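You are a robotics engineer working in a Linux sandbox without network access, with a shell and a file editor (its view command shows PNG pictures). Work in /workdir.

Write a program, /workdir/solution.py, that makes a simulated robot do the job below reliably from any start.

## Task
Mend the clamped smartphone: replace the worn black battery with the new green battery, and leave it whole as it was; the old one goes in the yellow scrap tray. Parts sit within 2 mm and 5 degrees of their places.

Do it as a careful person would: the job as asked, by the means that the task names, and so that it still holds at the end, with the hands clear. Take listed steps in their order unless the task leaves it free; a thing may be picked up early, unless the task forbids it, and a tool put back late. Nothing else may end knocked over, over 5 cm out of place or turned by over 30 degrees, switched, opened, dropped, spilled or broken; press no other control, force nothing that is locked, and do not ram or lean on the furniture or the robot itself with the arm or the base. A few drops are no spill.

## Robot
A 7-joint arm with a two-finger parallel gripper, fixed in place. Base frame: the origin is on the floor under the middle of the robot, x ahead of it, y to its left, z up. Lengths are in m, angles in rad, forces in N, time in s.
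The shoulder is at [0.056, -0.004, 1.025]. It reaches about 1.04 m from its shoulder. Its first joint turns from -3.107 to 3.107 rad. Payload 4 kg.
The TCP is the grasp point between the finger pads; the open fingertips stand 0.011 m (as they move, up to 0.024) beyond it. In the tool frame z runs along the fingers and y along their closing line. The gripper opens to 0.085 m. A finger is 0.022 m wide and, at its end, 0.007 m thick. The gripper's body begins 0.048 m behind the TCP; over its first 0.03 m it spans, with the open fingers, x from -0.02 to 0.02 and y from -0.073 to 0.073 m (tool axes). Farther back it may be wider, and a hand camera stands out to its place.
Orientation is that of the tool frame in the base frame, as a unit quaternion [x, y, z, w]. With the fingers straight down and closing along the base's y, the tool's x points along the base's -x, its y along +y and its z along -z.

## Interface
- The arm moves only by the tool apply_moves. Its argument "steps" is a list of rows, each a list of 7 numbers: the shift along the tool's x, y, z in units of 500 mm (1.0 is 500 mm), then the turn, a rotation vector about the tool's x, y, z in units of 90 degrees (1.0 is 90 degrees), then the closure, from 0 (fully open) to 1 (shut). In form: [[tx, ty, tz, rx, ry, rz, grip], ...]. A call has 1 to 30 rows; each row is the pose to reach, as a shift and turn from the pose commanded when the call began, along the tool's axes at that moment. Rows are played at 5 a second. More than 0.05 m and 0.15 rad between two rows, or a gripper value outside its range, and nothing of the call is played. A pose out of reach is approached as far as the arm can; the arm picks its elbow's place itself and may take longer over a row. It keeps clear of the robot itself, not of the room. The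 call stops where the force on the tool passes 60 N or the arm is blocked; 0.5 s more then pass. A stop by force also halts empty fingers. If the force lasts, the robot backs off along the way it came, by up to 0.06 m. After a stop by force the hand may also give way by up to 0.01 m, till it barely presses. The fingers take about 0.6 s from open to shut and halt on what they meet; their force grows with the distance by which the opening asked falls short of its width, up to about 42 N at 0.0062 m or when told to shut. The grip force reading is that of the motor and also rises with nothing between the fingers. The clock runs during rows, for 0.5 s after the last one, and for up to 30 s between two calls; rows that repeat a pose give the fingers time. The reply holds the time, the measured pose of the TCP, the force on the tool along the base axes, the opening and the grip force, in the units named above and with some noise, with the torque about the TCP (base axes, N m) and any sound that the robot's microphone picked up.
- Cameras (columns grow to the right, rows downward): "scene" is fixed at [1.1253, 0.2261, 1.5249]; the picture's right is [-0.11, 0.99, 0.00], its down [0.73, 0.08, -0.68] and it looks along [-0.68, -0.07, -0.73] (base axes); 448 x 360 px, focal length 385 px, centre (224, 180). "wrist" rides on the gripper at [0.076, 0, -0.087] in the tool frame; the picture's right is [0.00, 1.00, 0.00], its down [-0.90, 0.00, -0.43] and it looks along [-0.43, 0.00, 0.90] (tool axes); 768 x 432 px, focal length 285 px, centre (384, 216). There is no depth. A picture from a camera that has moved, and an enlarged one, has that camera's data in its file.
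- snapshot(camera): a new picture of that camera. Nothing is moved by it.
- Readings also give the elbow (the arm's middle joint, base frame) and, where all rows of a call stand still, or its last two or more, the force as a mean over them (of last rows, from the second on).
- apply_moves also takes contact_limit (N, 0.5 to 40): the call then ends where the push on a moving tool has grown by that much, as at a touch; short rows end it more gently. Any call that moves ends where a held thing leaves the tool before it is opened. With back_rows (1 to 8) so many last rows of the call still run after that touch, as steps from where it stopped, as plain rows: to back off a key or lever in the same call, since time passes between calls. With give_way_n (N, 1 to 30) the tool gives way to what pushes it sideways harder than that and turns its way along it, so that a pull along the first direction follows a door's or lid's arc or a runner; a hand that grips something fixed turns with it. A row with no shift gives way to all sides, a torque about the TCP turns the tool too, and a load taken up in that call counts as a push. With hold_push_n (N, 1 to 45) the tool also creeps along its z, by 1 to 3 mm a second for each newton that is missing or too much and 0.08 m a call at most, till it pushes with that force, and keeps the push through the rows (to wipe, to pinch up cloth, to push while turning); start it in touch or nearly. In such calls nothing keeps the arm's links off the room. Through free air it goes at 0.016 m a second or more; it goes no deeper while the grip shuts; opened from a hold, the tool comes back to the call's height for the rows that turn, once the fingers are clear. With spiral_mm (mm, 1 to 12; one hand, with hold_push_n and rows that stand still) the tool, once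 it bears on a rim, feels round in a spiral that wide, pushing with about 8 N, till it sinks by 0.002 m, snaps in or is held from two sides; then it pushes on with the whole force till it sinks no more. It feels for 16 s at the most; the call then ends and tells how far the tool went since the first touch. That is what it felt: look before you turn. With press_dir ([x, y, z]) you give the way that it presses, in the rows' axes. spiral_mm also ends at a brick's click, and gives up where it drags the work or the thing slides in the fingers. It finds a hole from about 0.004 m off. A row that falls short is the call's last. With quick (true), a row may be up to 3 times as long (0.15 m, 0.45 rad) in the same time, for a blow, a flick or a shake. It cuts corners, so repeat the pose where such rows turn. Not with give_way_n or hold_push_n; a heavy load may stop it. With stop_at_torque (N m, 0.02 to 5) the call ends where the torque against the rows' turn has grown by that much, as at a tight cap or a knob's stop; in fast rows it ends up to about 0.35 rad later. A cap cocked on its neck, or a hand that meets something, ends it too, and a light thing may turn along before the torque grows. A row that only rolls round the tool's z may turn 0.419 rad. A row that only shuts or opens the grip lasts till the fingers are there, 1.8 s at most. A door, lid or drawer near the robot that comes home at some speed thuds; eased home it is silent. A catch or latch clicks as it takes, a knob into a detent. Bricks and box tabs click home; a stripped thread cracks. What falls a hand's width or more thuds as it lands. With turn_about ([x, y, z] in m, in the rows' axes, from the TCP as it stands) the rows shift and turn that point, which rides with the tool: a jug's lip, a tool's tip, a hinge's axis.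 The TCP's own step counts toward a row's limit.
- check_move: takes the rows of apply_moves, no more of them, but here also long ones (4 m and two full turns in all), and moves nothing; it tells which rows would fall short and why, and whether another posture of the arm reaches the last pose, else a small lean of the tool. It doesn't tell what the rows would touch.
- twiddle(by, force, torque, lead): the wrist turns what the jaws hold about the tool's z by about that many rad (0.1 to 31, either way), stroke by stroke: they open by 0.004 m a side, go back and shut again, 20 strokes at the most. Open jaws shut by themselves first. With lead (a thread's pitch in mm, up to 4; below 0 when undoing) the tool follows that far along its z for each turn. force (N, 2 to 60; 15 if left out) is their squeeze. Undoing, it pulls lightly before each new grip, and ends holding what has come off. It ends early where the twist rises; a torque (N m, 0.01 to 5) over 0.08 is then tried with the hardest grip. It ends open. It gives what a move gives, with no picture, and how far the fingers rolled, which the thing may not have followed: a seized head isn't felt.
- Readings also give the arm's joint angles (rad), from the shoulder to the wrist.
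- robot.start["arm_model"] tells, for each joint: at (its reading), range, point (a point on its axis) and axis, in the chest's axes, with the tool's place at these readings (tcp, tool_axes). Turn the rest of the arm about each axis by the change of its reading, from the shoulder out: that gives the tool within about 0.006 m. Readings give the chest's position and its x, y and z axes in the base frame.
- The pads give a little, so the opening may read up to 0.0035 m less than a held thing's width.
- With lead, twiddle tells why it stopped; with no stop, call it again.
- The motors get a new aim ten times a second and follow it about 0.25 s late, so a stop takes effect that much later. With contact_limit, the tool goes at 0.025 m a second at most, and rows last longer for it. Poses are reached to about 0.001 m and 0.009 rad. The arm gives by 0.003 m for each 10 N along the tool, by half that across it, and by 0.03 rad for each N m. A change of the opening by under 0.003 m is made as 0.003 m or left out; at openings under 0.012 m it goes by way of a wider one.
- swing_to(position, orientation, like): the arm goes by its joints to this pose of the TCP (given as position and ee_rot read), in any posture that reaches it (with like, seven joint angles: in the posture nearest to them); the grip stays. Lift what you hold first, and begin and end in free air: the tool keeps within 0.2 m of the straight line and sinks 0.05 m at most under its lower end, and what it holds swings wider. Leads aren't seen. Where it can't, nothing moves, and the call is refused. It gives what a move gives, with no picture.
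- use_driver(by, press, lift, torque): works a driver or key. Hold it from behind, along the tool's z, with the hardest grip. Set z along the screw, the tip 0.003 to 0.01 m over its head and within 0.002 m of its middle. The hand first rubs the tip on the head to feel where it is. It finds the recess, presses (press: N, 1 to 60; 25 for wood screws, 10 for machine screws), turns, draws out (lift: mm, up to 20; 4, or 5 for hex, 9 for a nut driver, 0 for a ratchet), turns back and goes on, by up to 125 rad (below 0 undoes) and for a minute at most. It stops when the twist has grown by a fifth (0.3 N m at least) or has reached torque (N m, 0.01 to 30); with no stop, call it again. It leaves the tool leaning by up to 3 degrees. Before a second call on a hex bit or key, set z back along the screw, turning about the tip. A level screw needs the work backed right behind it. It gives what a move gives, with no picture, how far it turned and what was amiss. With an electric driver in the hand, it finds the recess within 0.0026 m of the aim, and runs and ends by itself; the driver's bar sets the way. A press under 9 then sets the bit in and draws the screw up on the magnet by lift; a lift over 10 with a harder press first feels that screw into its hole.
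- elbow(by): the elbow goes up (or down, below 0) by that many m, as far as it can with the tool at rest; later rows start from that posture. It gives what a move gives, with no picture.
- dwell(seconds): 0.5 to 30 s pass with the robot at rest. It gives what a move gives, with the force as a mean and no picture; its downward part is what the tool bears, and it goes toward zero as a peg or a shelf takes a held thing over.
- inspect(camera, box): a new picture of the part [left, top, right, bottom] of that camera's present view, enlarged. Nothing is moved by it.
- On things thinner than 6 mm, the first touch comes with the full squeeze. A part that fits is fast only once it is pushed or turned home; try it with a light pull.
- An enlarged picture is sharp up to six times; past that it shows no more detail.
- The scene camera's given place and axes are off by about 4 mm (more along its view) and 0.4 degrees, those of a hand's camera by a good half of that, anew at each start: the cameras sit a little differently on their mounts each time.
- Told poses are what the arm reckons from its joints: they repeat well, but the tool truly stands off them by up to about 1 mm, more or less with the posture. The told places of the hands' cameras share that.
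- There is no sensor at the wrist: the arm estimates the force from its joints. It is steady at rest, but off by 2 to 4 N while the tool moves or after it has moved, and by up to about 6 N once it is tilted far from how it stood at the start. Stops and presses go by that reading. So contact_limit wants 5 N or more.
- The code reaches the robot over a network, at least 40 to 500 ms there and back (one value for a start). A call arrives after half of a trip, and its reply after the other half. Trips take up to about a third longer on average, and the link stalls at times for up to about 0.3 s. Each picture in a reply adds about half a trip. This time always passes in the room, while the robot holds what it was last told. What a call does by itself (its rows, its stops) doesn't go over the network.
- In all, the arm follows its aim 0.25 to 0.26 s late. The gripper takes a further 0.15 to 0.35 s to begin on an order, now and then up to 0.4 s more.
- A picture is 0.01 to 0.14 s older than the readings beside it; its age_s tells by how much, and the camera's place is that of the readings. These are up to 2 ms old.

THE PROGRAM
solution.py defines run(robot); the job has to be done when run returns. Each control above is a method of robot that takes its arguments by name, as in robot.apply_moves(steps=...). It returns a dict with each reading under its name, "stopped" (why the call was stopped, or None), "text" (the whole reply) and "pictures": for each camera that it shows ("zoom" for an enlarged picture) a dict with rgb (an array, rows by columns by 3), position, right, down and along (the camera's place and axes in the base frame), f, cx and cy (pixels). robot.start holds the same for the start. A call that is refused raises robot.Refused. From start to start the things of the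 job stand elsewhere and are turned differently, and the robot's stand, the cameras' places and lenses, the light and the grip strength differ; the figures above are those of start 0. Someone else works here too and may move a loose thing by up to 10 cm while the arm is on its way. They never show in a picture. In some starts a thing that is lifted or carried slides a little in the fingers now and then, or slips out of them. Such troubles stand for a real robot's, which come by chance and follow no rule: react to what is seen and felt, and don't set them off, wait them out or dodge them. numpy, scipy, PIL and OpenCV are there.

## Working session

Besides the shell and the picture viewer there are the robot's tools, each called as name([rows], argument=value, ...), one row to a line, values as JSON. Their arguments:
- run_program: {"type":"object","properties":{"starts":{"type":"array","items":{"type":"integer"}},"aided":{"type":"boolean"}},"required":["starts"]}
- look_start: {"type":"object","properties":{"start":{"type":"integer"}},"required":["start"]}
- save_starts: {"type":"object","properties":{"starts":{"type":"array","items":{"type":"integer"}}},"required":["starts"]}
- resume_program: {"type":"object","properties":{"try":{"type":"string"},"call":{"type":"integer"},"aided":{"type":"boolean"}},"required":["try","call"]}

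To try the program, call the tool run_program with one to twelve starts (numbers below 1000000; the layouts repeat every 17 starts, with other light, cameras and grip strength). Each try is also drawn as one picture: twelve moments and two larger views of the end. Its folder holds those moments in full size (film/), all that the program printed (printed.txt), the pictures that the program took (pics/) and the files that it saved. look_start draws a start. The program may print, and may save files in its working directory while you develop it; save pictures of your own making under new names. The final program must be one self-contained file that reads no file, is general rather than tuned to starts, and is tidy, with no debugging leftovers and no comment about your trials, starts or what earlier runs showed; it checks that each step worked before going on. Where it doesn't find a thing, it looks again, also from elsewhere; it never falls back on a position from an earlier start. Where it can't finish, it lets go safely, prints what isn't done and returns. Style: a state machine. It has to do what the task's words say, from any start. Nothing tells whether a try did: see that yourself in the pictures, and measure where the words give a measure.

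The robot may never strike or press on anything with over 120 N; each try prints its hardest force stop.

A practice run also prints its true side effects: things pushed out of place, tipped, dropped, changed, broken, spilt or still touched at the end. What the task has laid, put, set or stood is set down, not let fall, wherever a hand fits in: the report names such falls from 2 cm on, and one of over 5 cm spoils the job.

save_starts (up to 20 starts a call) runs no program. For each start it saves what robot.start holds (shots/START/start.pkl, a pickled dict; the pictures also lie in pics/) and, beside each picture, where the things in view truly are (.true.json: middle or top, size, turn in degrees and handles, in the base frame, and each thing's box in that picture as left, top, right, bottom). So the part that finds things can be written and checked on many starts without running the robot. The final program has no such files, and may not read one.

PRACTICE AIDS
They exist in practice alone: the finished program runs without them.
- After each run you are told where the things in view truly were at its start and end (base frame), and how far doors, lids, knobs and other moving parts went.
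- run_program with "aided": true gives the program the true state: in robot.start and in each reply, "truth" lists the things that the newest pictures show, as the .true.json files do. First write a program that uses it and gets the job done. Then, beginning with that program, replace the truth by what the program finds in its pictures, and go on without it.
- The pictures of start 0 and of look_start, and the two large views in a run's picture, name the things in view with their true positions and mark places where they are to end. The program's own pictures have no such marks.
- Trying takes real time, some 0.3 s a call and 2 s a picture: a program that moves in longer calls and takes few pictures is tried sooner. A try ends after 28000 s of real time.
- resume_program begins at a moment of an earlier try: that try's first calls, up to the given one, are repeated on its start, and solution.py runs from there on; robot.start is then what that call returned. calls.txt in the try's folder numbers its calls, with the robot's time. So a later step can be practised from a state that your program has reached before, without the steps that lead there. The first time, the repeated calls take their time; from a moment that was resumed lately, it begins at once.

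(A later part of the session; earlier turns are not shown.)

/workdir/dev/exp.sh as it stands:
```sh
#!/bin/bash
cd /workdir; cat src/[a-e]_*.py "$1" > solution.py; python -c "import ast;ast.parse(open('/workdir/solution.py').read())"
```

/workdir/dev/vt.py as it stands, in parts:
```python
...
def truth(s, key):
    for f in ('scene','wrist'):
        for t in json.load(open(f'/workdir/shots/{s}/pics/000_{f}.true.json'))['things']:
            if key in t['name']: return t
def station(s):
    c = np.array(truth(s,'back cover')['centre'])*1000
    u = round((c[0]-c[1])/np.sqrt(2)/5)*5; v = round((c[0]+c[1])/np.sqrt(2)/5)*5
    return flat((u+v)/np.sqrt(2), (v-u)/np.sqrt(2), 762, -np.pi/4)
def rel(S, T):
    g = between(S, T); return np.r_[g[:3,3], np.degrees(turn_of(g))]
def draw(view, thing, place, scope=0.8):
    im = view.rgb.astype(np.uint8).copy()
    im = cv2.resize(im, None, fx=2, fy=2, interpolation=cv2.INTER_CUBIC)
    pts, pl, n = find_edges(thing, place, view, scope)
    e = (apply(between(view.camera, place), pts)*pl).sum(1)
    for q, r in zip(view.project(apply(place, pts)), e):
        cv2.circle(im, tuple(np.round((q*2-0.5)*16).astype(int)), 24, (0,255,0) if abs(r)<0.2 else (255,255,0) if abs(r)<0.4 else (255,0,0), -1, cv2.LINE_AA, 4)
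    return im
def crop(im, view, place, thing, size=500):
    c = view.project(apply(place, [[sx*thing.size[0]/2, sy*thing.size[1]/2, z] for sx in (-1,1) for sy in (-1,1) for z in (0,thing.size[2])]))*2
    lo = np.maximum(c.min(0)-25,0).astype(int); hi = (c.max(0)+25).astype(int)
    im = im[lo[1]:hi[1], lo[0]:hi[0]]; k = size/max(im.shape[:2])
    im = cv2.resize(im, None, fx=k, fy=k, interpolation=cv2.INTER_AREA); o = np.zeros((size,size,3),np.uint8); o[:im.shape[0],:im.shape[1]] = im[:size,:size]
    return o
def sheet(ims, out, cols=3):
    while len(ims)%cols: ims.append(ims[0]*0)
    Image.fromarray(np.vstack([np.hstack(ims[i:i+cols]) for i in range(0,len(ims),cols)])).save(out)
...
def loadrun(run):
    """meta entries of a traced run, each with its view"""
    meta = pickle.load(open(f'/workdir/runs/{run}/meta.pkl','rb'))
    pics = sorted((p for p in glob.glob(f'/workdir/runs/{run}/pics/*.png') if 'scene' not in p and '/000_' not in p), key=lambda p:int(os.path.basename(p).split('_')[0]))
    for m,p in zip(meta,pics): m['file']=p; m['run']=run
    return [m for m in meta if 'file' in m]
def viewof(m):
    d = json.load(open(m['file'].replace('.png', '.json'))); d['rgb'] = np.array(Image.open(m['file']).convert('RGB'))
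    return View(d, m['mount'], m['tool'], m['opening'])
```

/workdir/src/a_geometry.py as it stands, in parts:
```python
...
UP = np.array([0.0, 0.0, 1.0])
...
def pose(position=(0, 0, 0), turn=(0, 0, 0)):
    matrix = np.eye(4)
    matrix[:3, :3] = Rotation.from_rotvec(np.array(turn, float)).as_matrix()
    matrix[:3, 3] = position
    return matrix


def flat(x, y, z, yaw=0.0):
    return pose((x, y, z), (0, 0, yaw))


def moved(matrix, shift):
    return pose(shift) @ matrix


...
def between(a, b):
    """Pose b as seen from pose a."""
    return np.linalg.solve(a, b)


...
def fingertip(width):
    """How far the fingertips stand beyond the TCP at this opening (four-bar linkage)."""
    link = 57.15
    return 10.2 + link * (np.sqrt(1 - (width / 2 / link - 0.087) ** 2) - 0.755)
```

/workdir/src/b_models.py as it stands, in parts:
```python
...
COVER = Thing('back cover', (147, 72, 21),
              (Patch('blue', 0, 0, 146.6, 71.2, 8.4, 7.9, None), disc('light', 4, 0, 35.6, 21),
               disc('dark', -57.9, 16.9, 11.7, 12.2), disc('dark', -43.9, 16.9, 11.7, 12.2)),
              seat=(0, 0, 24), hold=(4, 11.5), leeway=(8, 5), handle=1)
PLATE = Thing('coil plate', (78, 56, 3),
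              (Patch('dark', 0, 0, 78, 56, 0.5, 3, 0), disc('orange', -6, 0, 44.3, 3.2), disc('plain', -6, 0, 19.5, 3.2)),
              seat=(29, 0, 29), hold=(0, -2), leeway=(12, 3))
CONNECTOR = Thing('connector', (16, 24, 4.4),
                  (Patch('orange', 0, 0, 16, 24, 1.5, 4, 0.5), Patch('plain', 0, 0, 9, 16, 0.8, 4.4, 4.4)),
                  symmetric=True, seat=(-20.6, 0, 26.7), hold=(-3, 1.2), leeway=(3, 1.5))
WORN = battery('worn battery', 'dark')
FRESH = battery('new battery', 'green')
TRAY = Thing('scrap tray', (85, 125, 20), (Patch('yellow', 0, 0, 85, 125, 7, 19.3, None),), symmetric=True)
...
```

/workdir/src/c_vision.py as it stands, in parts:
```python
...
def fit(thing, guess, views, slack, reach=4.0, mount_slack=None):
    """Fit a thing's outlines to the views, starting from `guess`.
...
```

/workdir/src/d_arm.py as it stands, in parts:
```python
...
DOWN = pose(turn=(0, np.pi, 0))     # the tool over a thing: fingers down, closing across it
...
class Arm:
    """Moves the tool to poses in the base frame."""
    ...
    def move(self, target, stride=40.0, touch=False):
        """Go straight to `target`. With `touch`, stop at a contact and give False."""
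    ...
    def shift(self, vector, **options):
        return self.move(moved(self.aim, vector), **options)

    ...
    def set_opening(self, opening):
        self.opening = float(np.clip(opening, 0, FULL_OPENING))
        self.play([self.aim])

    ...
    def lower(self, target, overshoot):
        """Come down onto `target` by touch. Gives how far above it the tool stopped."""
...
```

```bash
cd /workdir/runs/017_start1 && awk '/== locate new battery/,0' trace.txt | grep -v "     fit" | awk '/== locate connector/{exit} {print}' | cut -c1-150 | head -120
```

```text
== locate new battery t=402.7 call=270
    mv (0.2 -0.1 190.5 | 0.0 -0.1 -0.1) e [ 0.1 -0.   0.3] F [-1  0  1] w 85.1 gf 0
    mv (168.3 -66.7 95.2 | -0.0 0.1 0.3) e [-0.2 -0.1  0.1] F [-2  2  1] w 85.1 gf 0
    mv (169.2 -17.5 94.9 | -0.0 0.1 0.3) e [ 0.4 -0.6 -0.1] F [-2  2  1] w 85.1 gf 0
  measured new battery (165.0 -17.1 4.1 | -9.2 1.0 -14.0)
== grasp new battery t=413.4 call=276
  plan ('(165.9 -13.5 26.6 | -9.2 1.1 -14.0)', 44, 52, np.float64(4.24)) 0.7s
    mv (166.3 -11.2 80.1 | -9.2 1.1 -13.9) e [-0.1  0.1  0.1] F [-2 -1  1] w 52.5 gf 0
    mv (166.9 -11.8 40.0 | -9.1 1.1 -13.8) e [ 0.5 -0.5 -0.4] F [-1  1  2] w 52.5 gf 0
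    mv (166.6 -11.4 40.8 | -9.1 1.0 -13.8) e [ 0.2 -0.   0.4] F [-1  1  2] w 52.5 gf 0
    mv (165.3 -14.1 27.0 | -9.1 1.0 -13.8) e [-0.4 -0.5  0.6] F [-1  1  1] w 52.5 gf 0
    mv (165.1 -13.9 27.0 | -9.1 1.0 -13.8) e [-0.7 -0.4  1. ] F [-1  1  1] w 52.5 gf 0
    mv (165.0 -13.8 26.9 | -8.9 1.2 -14.1) e [-0.8 -0.3  1.2] F [-2  1  4] w 52.5 gf 0
    mv (165.0 -13.8 26.9 | -8.8 1.1 -14.1) e [-0.8 -0.3  1.5] F [-2  1  4] w 52.5 gf 0
    mv (165.0 -13.8 26.9 | -8.8 1.1 -14.1) e [-0.8 -0.3  1.8] F [-2  1  4] w 52.5 gf 0
    mv (165.1 -13.6 26.9 | -8.7 1.1 -14.1) e [-0.6 -0.   2. ] F [-3  1  6] w 52.5 gf 0
    mv (166.3 -12.0 26.3 | -8.9 1.2 -14.0) e [0.5 1.5 1.4] F [0 3 3] w 42.9 gf 1
    mv (163.9 -10.7 26.2 | -8.5 1.2 -13.7) e [-1.9  2.8  1.3] F [2 7 2] w 36.3 gf 2
!! MISHAP the fingers did not close on it
== recover new battery t=430.6 call=287
    mv (165.5 -14.2 55.0 | -8.9 1.2 -14.0) e [-0.2 -0.5  0.1] F [0 0 1] w 35.6 gf 0
== locate new battery t=432.5 call=288
    mv (165.6 -13.5 95.2 | -8.9 1.2 -14.0) e [-0.   0.2  0.1] F [0 1 0] w 35.6 gf 0
    mv (165.2 -67.3 95.6 | 0.0 -0.1 -0.3) e [ 0.1 -0.2  0.4] F [0 2 1] w 85.1 gf 0
      TRUE new green battery (164.4 -16.1 0.6 | 0.0 0.0 -10.1) tilt 0
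    mv (164.6 -16.8 95.1 | -0.1 -0.1 -0.0) e [-0.3  0.2  0.1] F [-1  1  1] w 85.1 gf 0
  measured new battery (164.5 -16.1 0.4 | -0.0 -0.1 -9.9)
== grasp new battery t=437.9 call=293
  plan ('(164.5 -16.1 16.1 | -0.0 -0.0 -99.9)', 72, 80, np.float64(3.34)) 0.3s
    mv (164.4 -16.4 79.7 | -0.2 0.1 -99.8) e [-0.1 -0.2 -0.2] F [0 1 1] w 80.5 gf 0
    mv (164.6 -15.7 29.6 | -0.2 0.2 -99.8) e [0.1 0.3 0. ] F [0 1 0] w 80.5 gf 0
    mv (164.6 -15.7 29.7 | -0.2 0.2 -99.8) e [0.1 0.3 0.1] F [0 1 0] w 80.5 gf 0
    mv (165.1 -16.4 15.4 | -0.2 0.1 -99.8) e [ 0.6 -0.1 -0.1] F [-1  1  0] w 80.5 gf 0
    mv (164.8 -16.2 17.6 | -0.2 0.5 -99.9) e [0.3 0.1 2.1] F [-2  0  4] w 70.3 gf 1
    mv (166.5 -15.8 19.9 | 0.2 0.2 -99.9) e [2.  0.5 4.4] F [ 1 -1  7] w 64.0 gf 12
!! MISHAP the fingers did not close on it
== recover new battery t=451.6 call=299
    mv (164.0 -16.7 45.9 | 0.0 -0.1 -99.9) e [-0.3 -0.3  0.2] F [-1  2  0] w 64.0 gf 12
== locate new battery t=453.4 call=300
    mv (164.3 -16.0 94.9 | 0.0 -0.1 -99.9) e [ 0.   0.2 -0.1] F [0 1 0] w 64.0 gf 11
    mv (164.4 -66.7 94.7 | 0.2 -0.2 0.2) e [-0.1 -0.4 -0.2] F [0 1 1] w 85.1 gf 0
      TRUE new green battery (160.9 -19.6 0.6 | 0.0 0.0 -4.1) tilt 0
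    mv (164.6 -15.4 95.1 | -0.3 -0.1 -0.0) e [0.  0.5 0.1] F [-1  2 -1] w 85.1 gf 0
  measured new battery (160.5 -19.2 -0.1 | -0.1 -0.4 -4.6)
== grasp new battery t=460.6 call=305
  plan ('(160.5 -19.2 16.0 | -0.0 -0.0 -94.6)', 72, 80, np.float64(3.32)) 0.3s
    mv (160.0 -19.1 80.2 | -0.1 -0.0 -95.0) e [-0.3  0.1  0.1] F [-1  0  0] w 80.5 gf 0
    mv (160.5 -19.4 29.2 | -0.1 -0.0 -94.8) e [ 0.  -0.2  0.1] F [-1  2  0] w 80.5 gf 0
    mv (160.5 -19.3 29.4 | -0.1 -0.0 -94.8) e [-0.  -0.1  0.3] F [-1  2  0] w 80.5 gf 0
    mv (160.9 -18.9 14.4 | -0.1 -0.0 -94.8) e [ 0.4  0.2 -0.5] F [-1  1  0] w 80.5 gf 0
    mv (160.9 -18.6 14.8 | -0.1 -0.0 -94.8) e [ 0.5  0.5 -0.6] F [-1  1  0] w 80.5 gf 0
    mv (160.6 -18.2 17.7 | -0.1 0.2 -94.9) e [0.1 0.9 2.3] F [-1  0  3] w 70.3 gf 0
    mv (161.6 -18.4 19.2 | 0.1 0.5 -94.7) e [1.1 0.7 3.8] F [-1 -1  5] w 65.3 gf 2
!! MISHAP the fingers did not close on it
== recover new battery t=474.9 call=312
    mv (161.6 -18.6 19.4 | -0.1 0.5 -94.7) e [1.1 0.5 4. ] F [-2  0  0] w 72.9 gf 0
    mv (160.9 -19.3 45.3 | -0.1 0.5 -94.7) e [ 0.3 -0.1 -0. ] F [-1  2  0] w 72.3 gf 0
== locate new battery t=478.7 call=314
    mv (160.4 -19.7 95.0 | 0.1 0.0 -94.8) e [-0.2 -0.4 -0. ] F [-2  1  0] w 72.3 gf 0
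    mv (160.8 -68.8 95.1 | 0.0 -0.0 0.1) e [0.2 0.2 0.1] F [0 2 0] w 85.1 gf 0
      TRUE new green battery (158.0 -18.2 0.6 | 0.0 0.0 -5.1) tilt 0
    mv (160.2 -18.6 95.0 | -0.3 0.0 -0.0) e [-0.2  0.4 -0. ] F [-1  1  0] w 85.1 gf 0
  measured new battery (157.6 -18.5 0.5 | 0.1 0.2 -4.7)
== grasp new battery t=485.7 call=319
  plan ('(157.0 -26.0 16.1 | -0.0 -0.0 -94.7)', 72, 80, np.float64(3.11)) 0.3s
    mv (157.4 -25.9 79.8 | -0.0 0.0 -94.9) e [ 0.3  0.  -0.1] F [1 1 2] w 80.5 gf 0
    mv (157.7 -25.5 28.4 | 0.0 -0.0 -94.7) e [ 0.5  0.3 -0.2] F [0 1 0] w 80.5 gf 0
    mv (157.5 -25.5 28.9 | 0.0 -0.0 -94.7) e [0.3 0.3 0.3] F [0 1 1] w 80.5 gf 0
    mv (156.1 -26.1 14.9 | 0.0 -0.0 -94.7) e [-0.7  0.1  0.4] F [-3  2  0] w 80.5 gf 0
    mv (155.9 -26.0 15.8 | -0.0 0.1 -94.7) e [-0.9  0.2  1.3] F [-3  2  1] w 71.9 gf 16
    mv (156.5 -25.3 16.0 | 0.1 0.2 -94.7) e [-0.4  0.9  1.5] F [-2  1  1] w 71.9 gf 40
== lift new battery t=498.3 call=325
    mv (156.8 -26.6 20.9 | 0.1 0.2 -94.6) e [-0.1 -0.3  0.3] F [-1  0 -2] w 71.9 gf 41
    mv (156.8 -26.6 26.6 | 0.1 0.2 -94.6) e [-0.  -0.2 -0. ] F [-1  1  0] w 71.9 gf 41
      TRUE new green battery (157.3 -18.9 10.6 | 0.0 0.0 -5.1) tilt 0
  held True part (156.8 -18.2 11.4 | 0.2 0.0 -4.7) offset [ 0.66 -8.26 -7.09] [ 0.   0.  89.9]
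== lay new battery t=501.7 call=328
    mv (157.0 -26.6 29.2 | 0.1 0.2 -94.6) e [ 0.2 -0.2 -0.1] F [-1  2  0] w 71.9 gf 41
    mv (165.0 -67.3 34.0 | -0.2 0.1 -89.9) e [-0.4 -0.  -0.2] F [-3  2  0] w 71.9 gf 40
      TRUE new green battery (165.1 -59.2 18.6 | 0.0 0.0 -0.1) tilt 0
  held True part (164.5 -58.4 19.3 | 0.2 -0.1 0.1) offset [ 0.55 -8.83 -7.61] [ 0.4 -0.1 90. ]
    mv (165.1 -67.6 34.1 | -0.4 -0.3 -89.9) e [-0.4  0.2 -0.1] F [-2  2  1] w 71.9 gf 41
    mv (165.2 -67.9 22.9 | -0.1 -0.0 -89.9) e [-0.4 -0.   0. ] F [0 1 1] w 71.9 gf 40 stopped in row 10: the force on the tool changed by as much as w
  lowered gap 1.16
    mv (165.2 -67.8 22.9 | -0.3 0.0 -89.9) e [-0.3  0.   0. ] F [0 1 0] w 79.5 gf 0
    mv (165.2 -67.6 42.9 | -0.1 -0.0 -89.9) e [-0.2  0.1  0. ] F [-1  2 -1] w 79.5 gf 0
== locate new battery t=513.3 call=335
    mv (165.1 -67.9 95.5 | -0.4 -0.0 -89.9) e [-0.2 -0.1  0.3] F [0 2 1] w 79.5 gf 0
    mv (164.7 -108.3 98.0 | 0.1 -0.1 0.2) e [ 0.   0.5 -0.1] F [0 2 1] w 85.1 gf 0
      TRUE new green battery (165.8 -59.9 7.6 | 0.0 0.0 -0.1) tilt 0
    mv (165.3 -58.2 98.5 | -0.3 0.0 -0.0) e [0.5 0.5 0.2] F [0 0 2] w 85.1 gf 0
  measured new battery (165.2 -60.0 7.1 | 0.1 -0.4 0.0)
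== grasp new battery t=520.4 call=340
  plan ('(165.2 -60.0 29.3 | 0.0 -0.0 0.0)', 44, 52, np.float64(4.23)) 0.3s
    mv (165.1 -59.9 80.1 | -0.3 0.0 -0.0) e [-0.   0.1  0.1] F [-2  1  0] w 52.5 gf 0
    mv (165.9 -59.7 42.4 | -0.3 0.0 -0.0) e [0.7 0.3 0.6] F [-1  0 -1] w 52.5 gf 0
    mv (165.8 -60.1 42.1 | -0.3 0.0 -0.0) e [ 0.6 -0.1  0.3] F [-1  0 -1] w 52.5 gf 0
    mv (165.0 -60.2 27.0 | -0.3 0.0 -0.0) e [ 0.2 -0.3 -0.7] F [0 1 1] w 52.5 gf 0
    mv (165.0 -60.1 28.3 | -0.3 0.0 -0.0) e [ 0.2 -0.1 -0.1] F [0 1 0] w 52.5 gf 0
    mv (165.0 -60.2 28.1 | -0.3 0.0 -0.0) e [ 0.2 -0.3  0.1] F [0 1 0] w 52.5 gf 0
    mv (165.0 -60.2 28.3 | -0.3 0.0 -0.0) e [ 0.1 -0.2  0.3] F [0 1 0] w 43.9 gf 20
    mv (165.0 -60.2 28.3 | -0.3 0.0 -0.0) e [ 0.1 -0.2  0.3] F [0 1 0] w 43.9 gf 41
== lift new battery t=533.5 call=348
    mv (164.9 -60.1 34.0 | -0.3 0.0 -0.0) e [ 0.  -0.1 -0. ] F [0 0 0] w 43.9 gf 41
      TRUE new green battery (165.0 -60.6 13.6 | 0.0 0.0 -0.1) tilt 0
  held True part (164.8 -60.8 12.9 | -0.0 -0.1 0.1) offset [ 0.13  0.76 -1.27] [0.2 0.1 0.1]
== insert new battery t=535.2 call=350
    mv (165.0 -60.0 62.8 | -0.3 0.0 -0.0) e [ 0.1 -0.   0. ] F [ 0  1 -1] w 43.9 gf 41
    mv (16.9 0.8 62.6 | -0.3 -0.2 -0.0) e [-0.2  0.  -0.1] F [0 0 0] w 43.9 gf 41
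    mv (17.3 0.8 57.9 | -0.3 0.0 -0.0) e [ 0.2  0.  -0.2] F [ 0 -1  2] w 43.9 gf 41
      TRUE new green battery (18.1 0.4 37.6 | 0.0 0.0 -0.1) tilt 0
  held True part (17.1 0.3 37.3 | 0.0 -0.1 0.1) offset [ 0.28  0.48 -1.8 ] [0.3 0.1 0.1]
== lay new battery t=540.8 call=354
    mv (17.2 0.6 62.7 | -0.3 0.0 -0.0) e [ 0.1 -0.2  0.2] F [0 0 1] w 43.9 gf 41
    mv (164.7 35.4 61.6 | -0.2 0.4 -0.0) e [-0.4 -0.  -0.7] F [-1  2  0] w 43.9 gf 41
    mv (165.7 35.0 39.8 | -0.1 0.3 -0.1) e [ 0.4 -0.5  0.2] F [-1  2  0] w 43.9 gf 41
      TRUE new green battery (165.9 34.8 18.6 | 0.0 0.0 -0.1) tilt 0
  held True part (165.6 34.6 18.7 | 0.1 0.3 -0.0) offset [-0.01  0.49 -1.24] [ 0.2 -0.   0.1]
    mv (165.7 35.0 39.7 | -0.1 0.3 -0.1) e [ 0.7 -0.5  0.1] F [-1  2  0] w 43.9 gf 41
    mv (165.6 35.2 28.2 | 0.0 0.3 -0.2) e [ 0.6 -0.3  0. ] F [-1  0  1] w 43.9 gf 41 stopped in row 9: the force on the tool changed by as much as was
```

```bash
cd /workdir/runs/017_start7 && awk '/== grasp worn battery/,0' trace.txt | grep -v "     fit" | awk '/== locate new/{exit} {print}' | cut -c1-170 | head -70
```

```text
== grasp worn battery t=146.6 call=118
    mv (17.2 -0.4 80.1 | -0.1 -0.0 -0.0) e [-0.2 -0.2  0.1] F [1 0 0] w 52.0 gf 0
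    mv (17.3 0.2 60.5 | 0.0 -0.1 -0.1) e [-0.1  0.3  0.1] F [0 0 1] w 52.0 gf 0
    mv (17.5 -0.1 60.1 | -0.1 -0.0 -0.1) e [ 0.   0.  -0.3] F [0 0 1] w 52.0 gf 0
    mv (17.0 0.1 46.4 | -0.1 -0.0 -0.1) e [-0.4  0.2 -0.1] F [2 1 0] w 52.0 gf 0
    mv (17.0 -0.0 46.5 | -0.1 -0.0 -0.1) e [-0.4  0.1  0. ] F [2 1 1] w 44.0 gf 17
    mv (17.0 -0.0 46.5 | -0.1 -0.0 -0.1) e [-0.4  0.1  0. ] F [2 0 1] w 44.0 gf 45
== lift worn battery t=155.0 call=124
    mv (17.1 -0.1 52.7 | 0.0 -0.0 -0.1) e [-0.2 -0.   0.2] F [0 1 0] w 44.0 gf 46
      TRUE worn black battery (16.6 -1.5 29.5 | 0.0 -0.0 0.0) tilt 0
  held True part (17.0 -0.1 30.6 | 0.1 0.5 0.0) offset [-0.08  0.03 -0.24] [ 0.1 -0.5  0.1]
== lay worn battery t=156.5 call=126
    mv (17.4 -0.7 63.4 | -0.1 -0.0 -0.1) e [ 0.1 -0.6 -0.1] F [0 0 0] w 44.0 gf 46
    mv (249.4 -17.2 63.8 | 0.0 -0.4 -2.5) e [0. 0. 0.] F [-1  0  1] w 33.2 gf 0 stopped in row 11: the held thing left the tool; the commanded pose is
!! MISHAP it slipped out of the fingers
== recover worn battery t=160.9 call=128
    mv (249.0 -17.0 63.4 | -0.0 -0.5 -2.4) e [-0.4  0.2 -0.4] F [0 1 0] w 40.0 gf 0
    mv (249.6 -17.3 94.0 | 0.1 -0.5 -2.4) e [ 0.1 -0.   0.1] F [ 0  0 -2] w 40.0 gf 0
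== locate worn battery t=163.3 call=130
    mv (271.8 -69.3 95.1 | -0.3 0.0 -0.2) e [ 0.  -0.1  0.1] F [ 1  1 -1] w 84.8 gf 0
      TRUE worn black battery (211.1 -0.7 4.5 | 0.0 -0.0 -14.0) tilt 15
    mv (271.5 -18.7 94.7 | -0.4 -0.0 -0.2) e [-0.1  0.3 -0.2] F [ 0 -1  0] w 84.8 gf 0
      TRUE worn black battery (209.7 -0.7 4.5 | 0.0 -0.0 -15.0) tilt 14
  measured scrap tray (272.0 -19.5 -0.0 | -0.0 0.0 -2.6)
    mv (249.6 -67.9 132.0 | 0.3 -0.0 0.4) e [ 0.1 -0.4  0.2] F [2 1 0] w 84.8 gf 0
      TRUE worn black battery (209.7 -0.7 4.5 | 0.0 -0.0 -16.0) tilt 14
    mv (249.3 -17.5 130.8 | -0.0 0.0 0.4) e [-0.1 -0.2 -0.6] F [ 0  0 -1] w 84.8 gf 0
      TRUE worn black battery (208.9 -0.0 4.5 | 0.0 -0.0 -16.0) tilt 14
  measured worn battery None
    mv (249.0 -17.6 190.6 | 0.1 0.0 -0.2) e [-0.3 -0.3  0.4] F [ 2  0 -1] w 84.8 gf 0
    mv (211.1 -50.2 106.5 | 0.0 -0.1 -0.2) e [ 0.7 -0.2  0.3] F [ 1  0 -1] w 84.8 gf 0
    mv (210.0 0.1 105.6 | -0.1 -0.0 -0.2) e [-0.1  0.  -0.3] F [0 0 0] w 84.8 gf 0
  measured worn battery (210.0 0.0 15.4 | 1.7 -13.7 -15.8)
== grasp worn battery t=174.6 call=144
  plan ('(209.0 -1.2 37.5 | 3.6 -0.5 -16.3)', 44, 52, np.float64(4.24)) 1.0s
    mv (208.9 -1.5 80.2 | 3.5 -0.4 -16.5) e [0.1 0.4 0.1] F [1 0 0] w 52.0 gf 0
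    mv (209.2 -1.6 51.5 | 3.6 -0.5 -16.4) e [0.4 0.5 0. ] F [1 0 0] w 52.0 gf 0
    mv (209.0 -1.9 51.2 | 3.5 -0.4 -16.2) e [ 0.2  0.1 -0.3] F [2 0 0] w 52.0 gf 0
    mv (208.8 -1.4 37.2 | 3.5 -0.4 -16.2) e [-0.1 -0.2 -0.5] F [1 0 2] w 52.0 gf 0
    mv (208.9 -1.5 37.4 | 3.5 -0.4 -16.3) e [-0.1 -0.3 -0.5] F [1 0 2] w 52.0 gf 0
    mv (208.9 -1.5 37.5 | 3.5 -0.4 -16.3) e [-0.1 -0.3 -0.4] F [0 0 2] w 44.0 gf 17
    mv (208.8 -1.4 37.6 | 3.5 -0.4 -16.3) e [-0.1 -0.2 -0.3] F [0 0 2] w 44.0 gf 45
== lift worn battery t=184.8 call=151
    mv (208.7 -1.3 43.7 | 3.6 -0.4 -16.3) e [-0.2 -0.  -0.2] F [ 0 -1 -1] w 44.0 gf 46
      TRUE worn black battery (208.2 -0.7 10.5 | 0.0 -0.0 -17.0) tilt 14
  held True part (210.3 -0.1 21.0 | 1.4 -13.8 -16.5) offset [ 4.04 -0.29  0.05] [-0.3 13.6  0.2]
== lay worn battery t=186.3 call=153
    mv (208.9 -1.7 51.8 | 3.5 -0.4 -16.3) e [ 0.1 -0.5 -0.1] F [ 1  0 -2] w 44.0 gf 45
    mv (276.1 -20.1 52.5 | 0.9 13.8 -2.6) e [ 0.1 -0.1  0.4] F [1 0 2] w 44.0 gf 45
    mv (276.1 -19.6 50.1 | 0.5 13.4 -2.8) e [ 0.1  0.3 -0.3] F [2 0 0] w 44.0 gf 45
      TRUE worn black battery (271.2 -19.8 26.5 | 0.0 -0.0 -3.0) tilt 0
  held True part (272.1 -19.3 27.8 | 0.2 -0.5 -2.5) offset [ 4.24 -0.06 -0.13] [-0.  13.9  0.3]
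    mv (276.6 -19.9 50.0 | 0.2 13.7 -2.9) e [ 0.4 -0.1 -0.4] F [1 0 1] w 44.0 gf 45
    mv (276.0 -20.2 28.1 | 0.2 13.7 -2.9) e [-0.3 -0.5  0. ] F [1 0 2] w 44.0 gf 45 stopped in row 15: the force on the tool changed by as much as was ask
  lowered gap 1.92
    mv (276.7 -19.4 28.1 | 0.2 13.6 -2.9) e [0.5 0.4 0. ] F [1 0 3] w 50.8 gf 0
    mv (276.1 -20.3 48.6 | 0.2 13.6 -2.9) e [-0.1 -0.4  0.4] F [ 1  0 -1] w 50.8 gf 0
== locate worn battery t=198.1 call=161
    mv (275.8 -20.4 94.8 | 0.2 13.6 -2.9) e [-0.3 -0.4 -0.2] F [1 0 1] w 50.8 gf 0
    mv (272.6 -69.4 94.8 | 0.1 0.1 0.1) e [ 0.4  0.  -0.2] F [1 2 0] w 85.2 gf 0
      TRUE worn black battery (271.2 -19.8 3.5 | 0.0 -0.0 -3.0) tilt 0
    mv (272.2 -18.4 94.6 | -0.1 0.1 0.1) e [ 0.2  0.7 -0.3] F [ 0 -1  0] w 85.2 gf 0
  measured scrap tray (271.9 -19.5 -0.1 | -0.0 0.0 -2.5)
    mv (272.2 -70.4 95.7 | 0.1 0.1 0.1) e [ 0.3 -0.3 -0.1] F [ 1  2 -1] w 85.2 gf 0
    mv (271.6 -19.8 95.0 | -0.0 0.1 0.1) e [-0.1  0.2 -0.6] F [ 0 -1  1] w 85.2 gf 0
  measured worn battery (272.4 -19.2 4.1 | 0.4 0.6 -2.5)
== advance worn battery t=205.1 call=170
```

```bash
cd /workdir && cat > dev/e6.py <<'EOF'

def run(robot):
    np.set_printoptions(suppress=True, precision=2)
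    arm = Arm(robot)
    t = [t for t in robot.start['truth'] if 'back cover' in t['name']][0]
    S = flat(t['centre'][0]*1000, t['centre'][1]*1000, 762.7, -np.pi/4)
    def bat():
        t = [t for t in robot.snapshot(camera='wrist')['truth'] if 'green' in t['name']][0]
        P = flat(t['centre'][0]*1000, t['centre'][1]*1000, 762.7, np.radians(t['yaw']))
        print('  bat', between(S,P)[:2,3], t['yaw']+45, t['tilt']); return P
    arm.move(S @ flat(150,-17,150,0) @ DOWN)
    for d, yaw, push in (((0,6,0),0,0), ((15,0,0),0,3), ((0,0,0),-12,3), ((-15,-4,0),0,8)):
        P = bat()
        T = P @ pose((4,0,5+fingertip(0))) @ DOWN
        arm.opening = 0
        arm.move(moved(T, UP*12)); arm.set_opening(0)
        gap = arm.lower(T, 8)
        arm.shift(UP*-(push+0.01), stride=1)
        print(d, yaw, 'gap %.1f'%gap, arm.force)
        arm.move(moved(arm.aim, S[:3,:3]@d) @ pose(turn=(0,0,-np.radians(yaw))), stride=2)
        print('  after', arm.force, between(S, arm.tool)[:3,3], between(S, arm.aim)[:3,3])
        arm.shift(UP*40)
    bat()
    arm.shift(UP*80)
EOF
dev/exp.sh dev/e6.py; ls -ld --time-style=full-iso runs/017* runs/016* runs/018*; python - <<'EOF'
exec(open('/workdir/dev/vt.py').read())
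for s in range(17):
    t = truth(s,'green'); S = station(s); c = np.array(t['centre'])*1000
    print(s, rel(S, flat(*c, np.radians(t['yaw'])))[[0,1,2,5]], t['tilt'], t['foot_top_z'])
EOF
```

```text
drwxr-xr-x 4 agent agent 4096 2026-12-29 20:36:50.805293623 +0000 runs/016_start0
drwxr-xr-x 4 agent agent 4096 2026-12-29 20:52:10.077327222 +0000 runs/017_start1
drwxr-xr-x 4 agent agent 4096 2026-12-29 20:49:52.749322203 +0000 runs/017_start15
drwxr-xr-x 4 agent agent 4096 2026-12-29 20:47:25.661316827 +0000 runs/017_start7
drwxr-xr-x 4 agent agent 4096 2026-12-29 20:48:35.517319380 +0000 runs/017_start9
drwxr-xr-x 4 agent agent 4096 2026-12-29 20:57:19.401338528 +0000 runs/018_start9
0 [140.61  18.16   9.    -2.  ] 17 [0.762, 0.78]
1 [164.15 -16.28   6.   -14.  ] 9 [0.762, 0.774]
2 [174.05  34.13   9.     1.  ] 0 [0.769, 0.774]
3 [162.12 -19.31   6.   -19.  ] 7 [0.762, 0.775]
4 [178.59 -29.21   7.     0.  ] 11 [0.762, 0.775]
5 [140.11 -38.91   8.    -1.  ] 14 [0.762, 0.778]
6 [141.02 -11.13   2.   -13.  ] 0 [0.762, 0.767]
7 [148.19 -60.12   9.     1.  ] 0 [0.769, 0.774]
8 [142.44 -17.7    2.     1.  ] 0 [0.762, 0.767]
9 [149.3  -16.49   2.    14.  ] 0 [0.762, 0.767]
10 [153.34 -29.01   7.    -3.  ] 10 [0.762, 0.775]
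11 [144.86 -18.61   2.    -4.  ] 0 [0.762, 0.767]
12 [165.77   7.05   7.   -18.  ] 9 [0.762, 0.777]
13 [164.66 -60.12   9.     0.  ] 0 [0.769, 0.774]
14 [134.66 -55.17   9.    -4.  ] 0 [0.769, 0.774]
15 [152.84 -24.36   6.    -9.  ] 8 [0.762, 0.775]
16 [148.19 -62.95   9.     7.  ] 0 [0.769, 0.774]
```

run_program(starts=[9], aided=true)

```text
start 9: the program ran to its end; ended at 46 s after 31 calls; force stops 0; side effects: none; picture: runs/020_start9/film.png
truly, at the start (base frame, m): new green battery middle [0.55, 0.254, 0.764], turned -31.0 degrees; phone back cover middle [0.456, 0.371, 0.797], turned -45.0 degrees; yellow scrap tray top [0.632, 0.178, 0.766], turned -48.0 degrees; scrap tray middle [0.632, 0.178, 0.772], turned -48.0 degrees; white phone middle [0.456, 0.612, 0.764], turned 45.0 degrees; tester charge key middle [0.692, 0.536, 0.786], slid to -0.0 (shut 0.0, open 0.001); battery tester switch middle [0.719, 0.507, 0.786], turned to -14.0 degrees (shut -14.0, open 14.0)
truly, at the end (base frame, m): new green battery middle [0.55, 0.254, 0.764], turned -31.0 degrees; phone back cover middle [0.456, 0.371, 0.797], turned -45.0 degrees; yellow scrap tray top [0.632, 0.178, 0.766], turned -48.0 degrees; scrap tray middle [0.632, 0.178, 0.772], turned -48.0 degrees; battery tester switch middle [0.719, 0.507, 0.786], turned to -14.0 degrees (shut -14.0, open 14.0); tester charge key middle [0.692, 0.536, 0.786], slid to -0.0 (shut 0.0, open 0.001); phone leaflet middle [0.798, 0.018, 0.829], turned -46.0 degrees; screen cloth middle [0.92, 0.21, 0.761], its own corners [[0.812, 0.208, 0.761], [0.919, 0.106, 0.761], [1.023, 0.21, 0.761], [0.916, 0.312, 0.761]], 100% lying open; battery tester middle [0.753, 0.619, 0.799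], turned -45.0 degrees; UV lamp drawer middle [0.909, 0.464, 0.78], slid to 0.0 (shut 0.0, open 0.165)
truly, parts that move: tester charge key slides from 0 (shut) to 1 (open) mm: -0 at the start, -0 to -0 on the way, -0 at the end; battery tester switch turns from -14 (shut) to 14 (open) degrees: -14 at the start, -14 to -14 on the way, -14 at the end; UV lamp drawer slides from 0 (shut) to 165 (open) mm: 0 at the start, 0 to 0 on the way, 0 at the end; warming plate switch turns from -14 (shut) to 14 (open) degrees: -14 at the start, -14 to -14 on the way, -14 at the end; tester contact lid turns from 0 (shut) to 105 (open) degrees: -0 at the start, -0 to -0 on the way, -0 at the end; UV lamp start key slides from 0 (shut) to 1 (open) mm: -0 at the start, -0 to -0 on the way, -0 at the end
  bat [149.2  -16.26] 14.0 0
(0, 6, 0) 0 gap -0.1 [-0.1  0.2  1.6]
  after [-0.7 -1.9 -0.3] [152.38  -9.26  29.  ] [152.78  -9.12  28.92]
  bat [149.2  -16.26] 14.0 0
(15, 0, 0) 0 gap -0.3 [-0.4 -1.7  7.4]
  after [-2.   1.7  4.9] [166.74 -14.14  28.8 ] [168.08 -15.3   25.69]
  bat [149.2  -16.26] 14.0 0
(0, 0, 0) -12 gap -0.4 [-1.4 -1.4  7.4]
  after [-0.5  0.1  6.5] [154.36 -15.2   28.6 ] [153.08 -15.3   25.59]
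  bat [149.2  -16.26] 14.0 0
(-15, -4, 0) 0 gap -0.3 [-2.1 -3.3 15.1]
  after [ 6.8 -6.  11.4] [144.74 -16.33  28.8 ] [138.23 -19.37  20.69]
  bat [149.2  -16.26] 14.0 0
```

```bash
cd /workdir && cat > /tmp/v1.py <<'EOF'
exec(open('/workdir/dev/vt.py').read())
ims=[]
for run in ('017_start1','017_start7','017_start9','017_start15'):
    ms=[m for m in loadrun(run) if m.get('thing')=='connector']
    sel=[ms[1]]+[m for m in ms if m['kind']=='held'][1:2]+[m for m in ms if m['kind']=='measure' and m['place'] is not None and abs(rel(m['station'],m['place'])[0]+121)<5][1:2]+[m for m in ms if m['kind']=='measure'][-1:]
    for m in sel:
        v=viewof(m); P=m['place'] if m['place'] is not None else m['near']
        P,q,_=fit(CONNECTOR,P,[v],(10,10,10,.3,.3,.3),3)
        print(run,m['kind'],rel(m['station'],P),round(q,2))
        ims.append(crop(draw(v,CONNECTOR,P),v,P,CONNECTOR,380))
sheet(ims,'/tmp/a.png',4)
EOF
python /tmp/v1.py
```

```text
017_start1 measure [-20.79  -0.51  26.67  -0.18  -0.27  -0.28] 0.5
017_start1 held [-21.04  -0.5   38.28  -0.12  -0.13  -0.14] 1.0
017_start1 measure [-120.74   -0.48   -0.44   -0.23    0.6    -0.21] 0.82
017_start1 measure [-21.34  -0.25  26.87  -0.65   0.15  -0.59] 0.67
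017_start7 measure [-21.05  -0.28  26.65  -1.78  -0.    -0.9 ] 0.53
017_start7 held [-20.54  -0.14  31.46  -0.59  -0.05  -0.6 ] 0.86
017_start7 measure [-120.75   -0.53   -0.41   -0.2     0.64   -0.04] 0.82
017_start7 measure [-21.05  -0.2   26.98  -1.24   0.61  -1.62] 0.73
017_start9 measure [-20.8   -0.1   26.65   0.04  -0.45  -0.11] 0.5
017_start9 held [-20.41  -0.15  32.15  -0.47  -0.07  -0.57] 0.86
017_start9 measure [-121.21   -0.46   -0.28   -0.15    0.58   -0.06] 0.82
017_start9 measure [-121.21   -0.46   -0.28   -0.15    0.58   -0.06] 0.82
017_start15 measure [-20.94  -0.22  26.63   0.18  -0.58  -0.01] 0.5
017_start15 held [-21.61   0.43  32.93  -0.14  -0.48  -0.19] 0.86
017_start15 measure [-120.51    1.47   -0.45   -0.25    0.55   -0.4 ] 0.82
017_start15 measure [-20.99  -0.16  26.76   0.34   0.     0.38] 0.67
```

View /tmp/a.png

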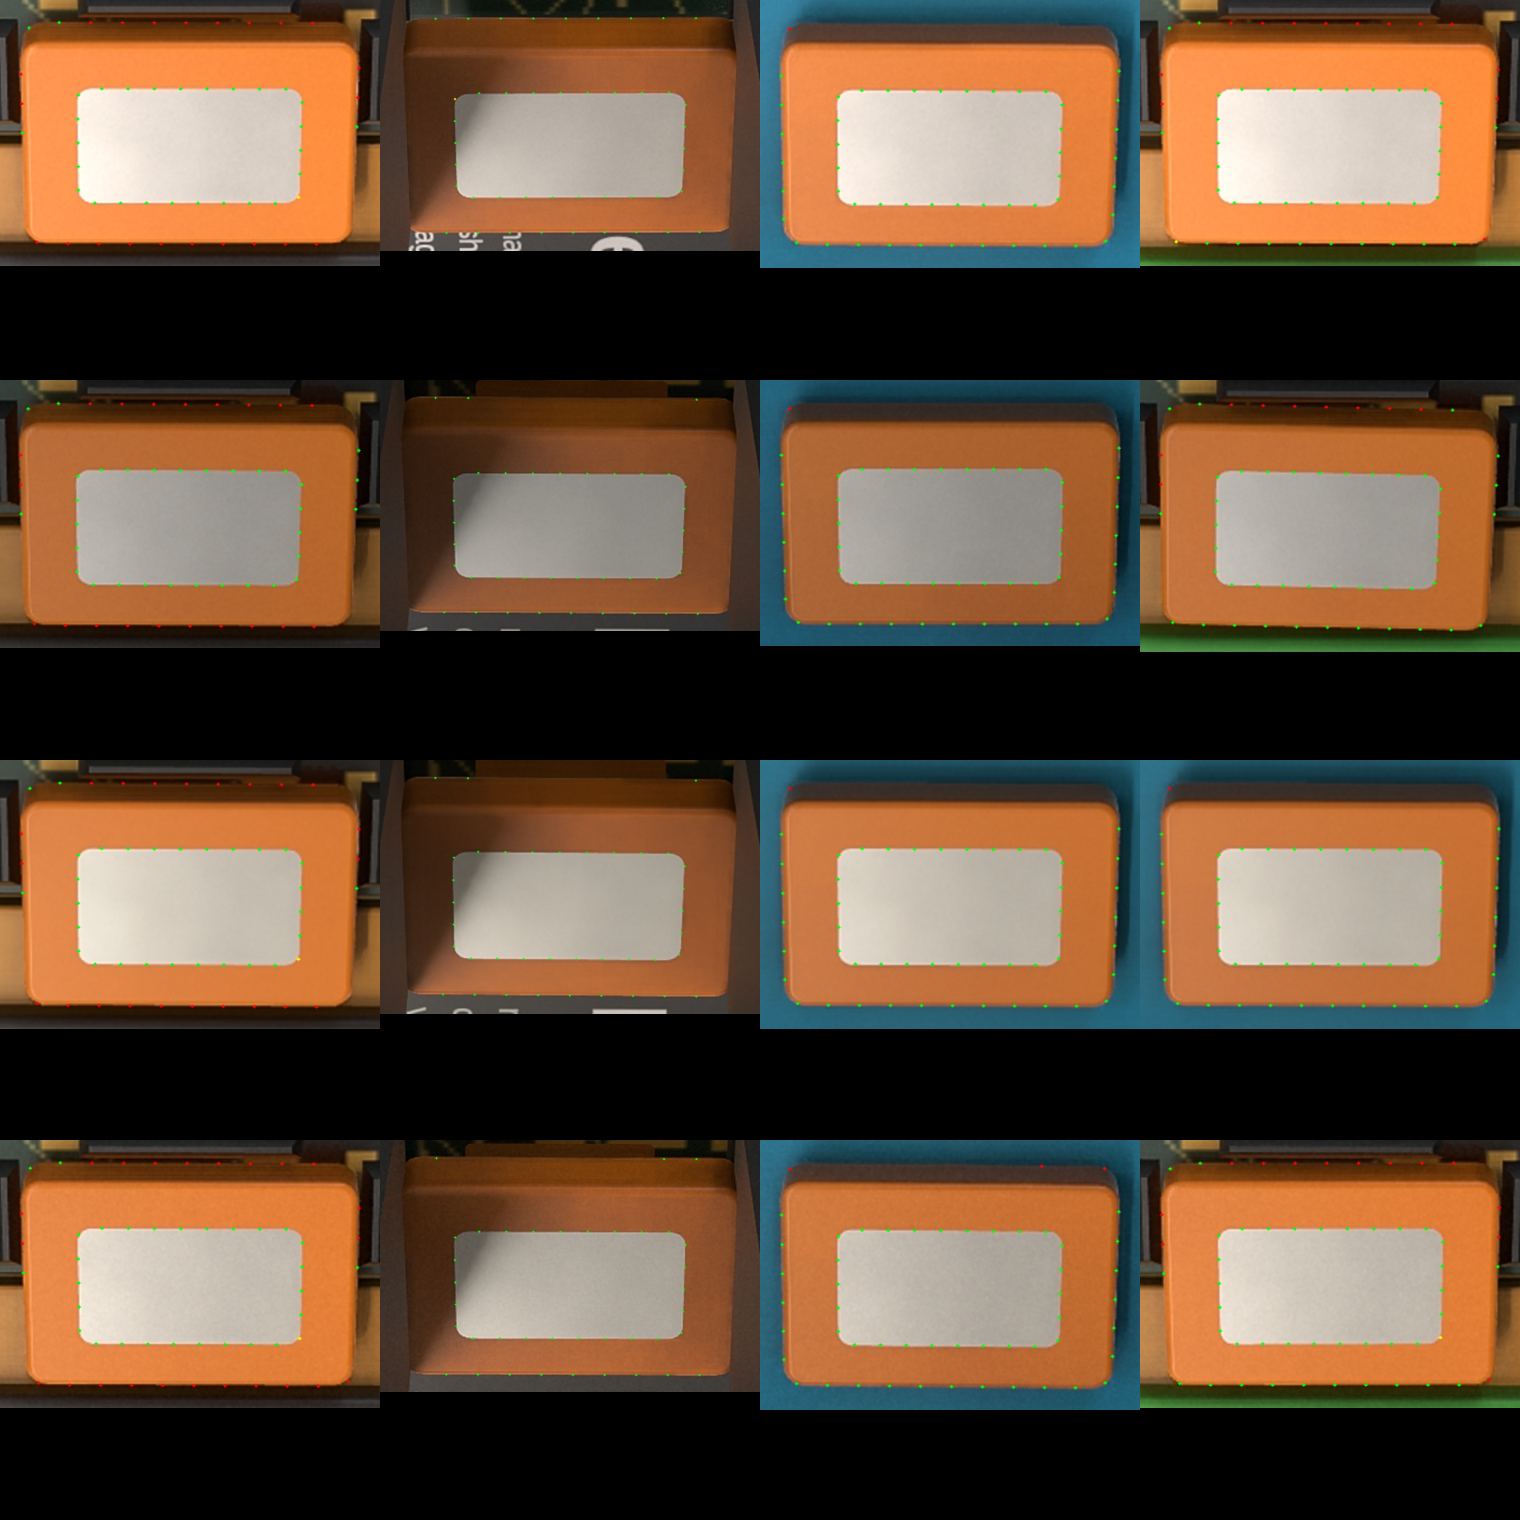

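```bash
cd /workdir && cat > /tmp/v1.py <<'EOF'
exec(open('/workdir/dev/vt.py').read())
TH={t.name:t for t in (COVER,PLATE,CONNECTOR,WORN,FRESH,TRAY)}
ims=[]
def show(m):
    v=viewof(m); P=m['place'] if m['place'] is not None else m['near']; th=TH[m['thing']]
    P,q,_=fit(th,P,[v],(10,10,10,.3,.3,.3),3)
    print(m['run'],m['thing'],m['kind'],rel(m['station'],P),round(q,2))
    ims.append(crop(draw(v,th,P),v,P,th,500))
for run in ('017_start7','017_start15'):
    ms=[m for m in loadrun(run) if m.get('thing')=='worn battery']
    for m in (ms[1],ms[2],ms[-1]): show(m)
ms=[m for m in loadrun('017_start7') if m.get('thing')=='coil plate']
for m in (ms[1],ms[2],ms[-3]): show(m)
sheet(ims,'/tmp/a.png',3)
EOF
python /tmp/v1.py
```

```text
017_start7 worn battery measure [17.28 -0.06 24.71 -0.08  0.65 -0.07] 0.7
017_start7 worn battery held [16.88 -0.15 30.67  0.08  0.48  0.05] 0.63
017_start7 worn battery measure [272.37 -19.21   4.25   0.21   1.45  -2.54] 0.86
017_start15 worn battery measure [17.    0.   24.97  0.04  0.47 -0.03] 0.72
017_start15 worn battery held [16.97 -0.69 30.57  0.07  0.33  0.07] 0.71
017_start15 worn battery measure [268.05 -22.22   4.23   0.2    1.51   6.47] 0.94
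017_start7 coil plate measure [29.69 -0.13 28.33 -0.04 -0.1  -0.08] 0.72
017_start7 coil plate held [29.74  0.07 28.53 -0.06  0.11  0.05] 0.63
017_start7 coil plate held [30.3   0.6  42.21  0.13 -0.16  0.09] 0.95
```

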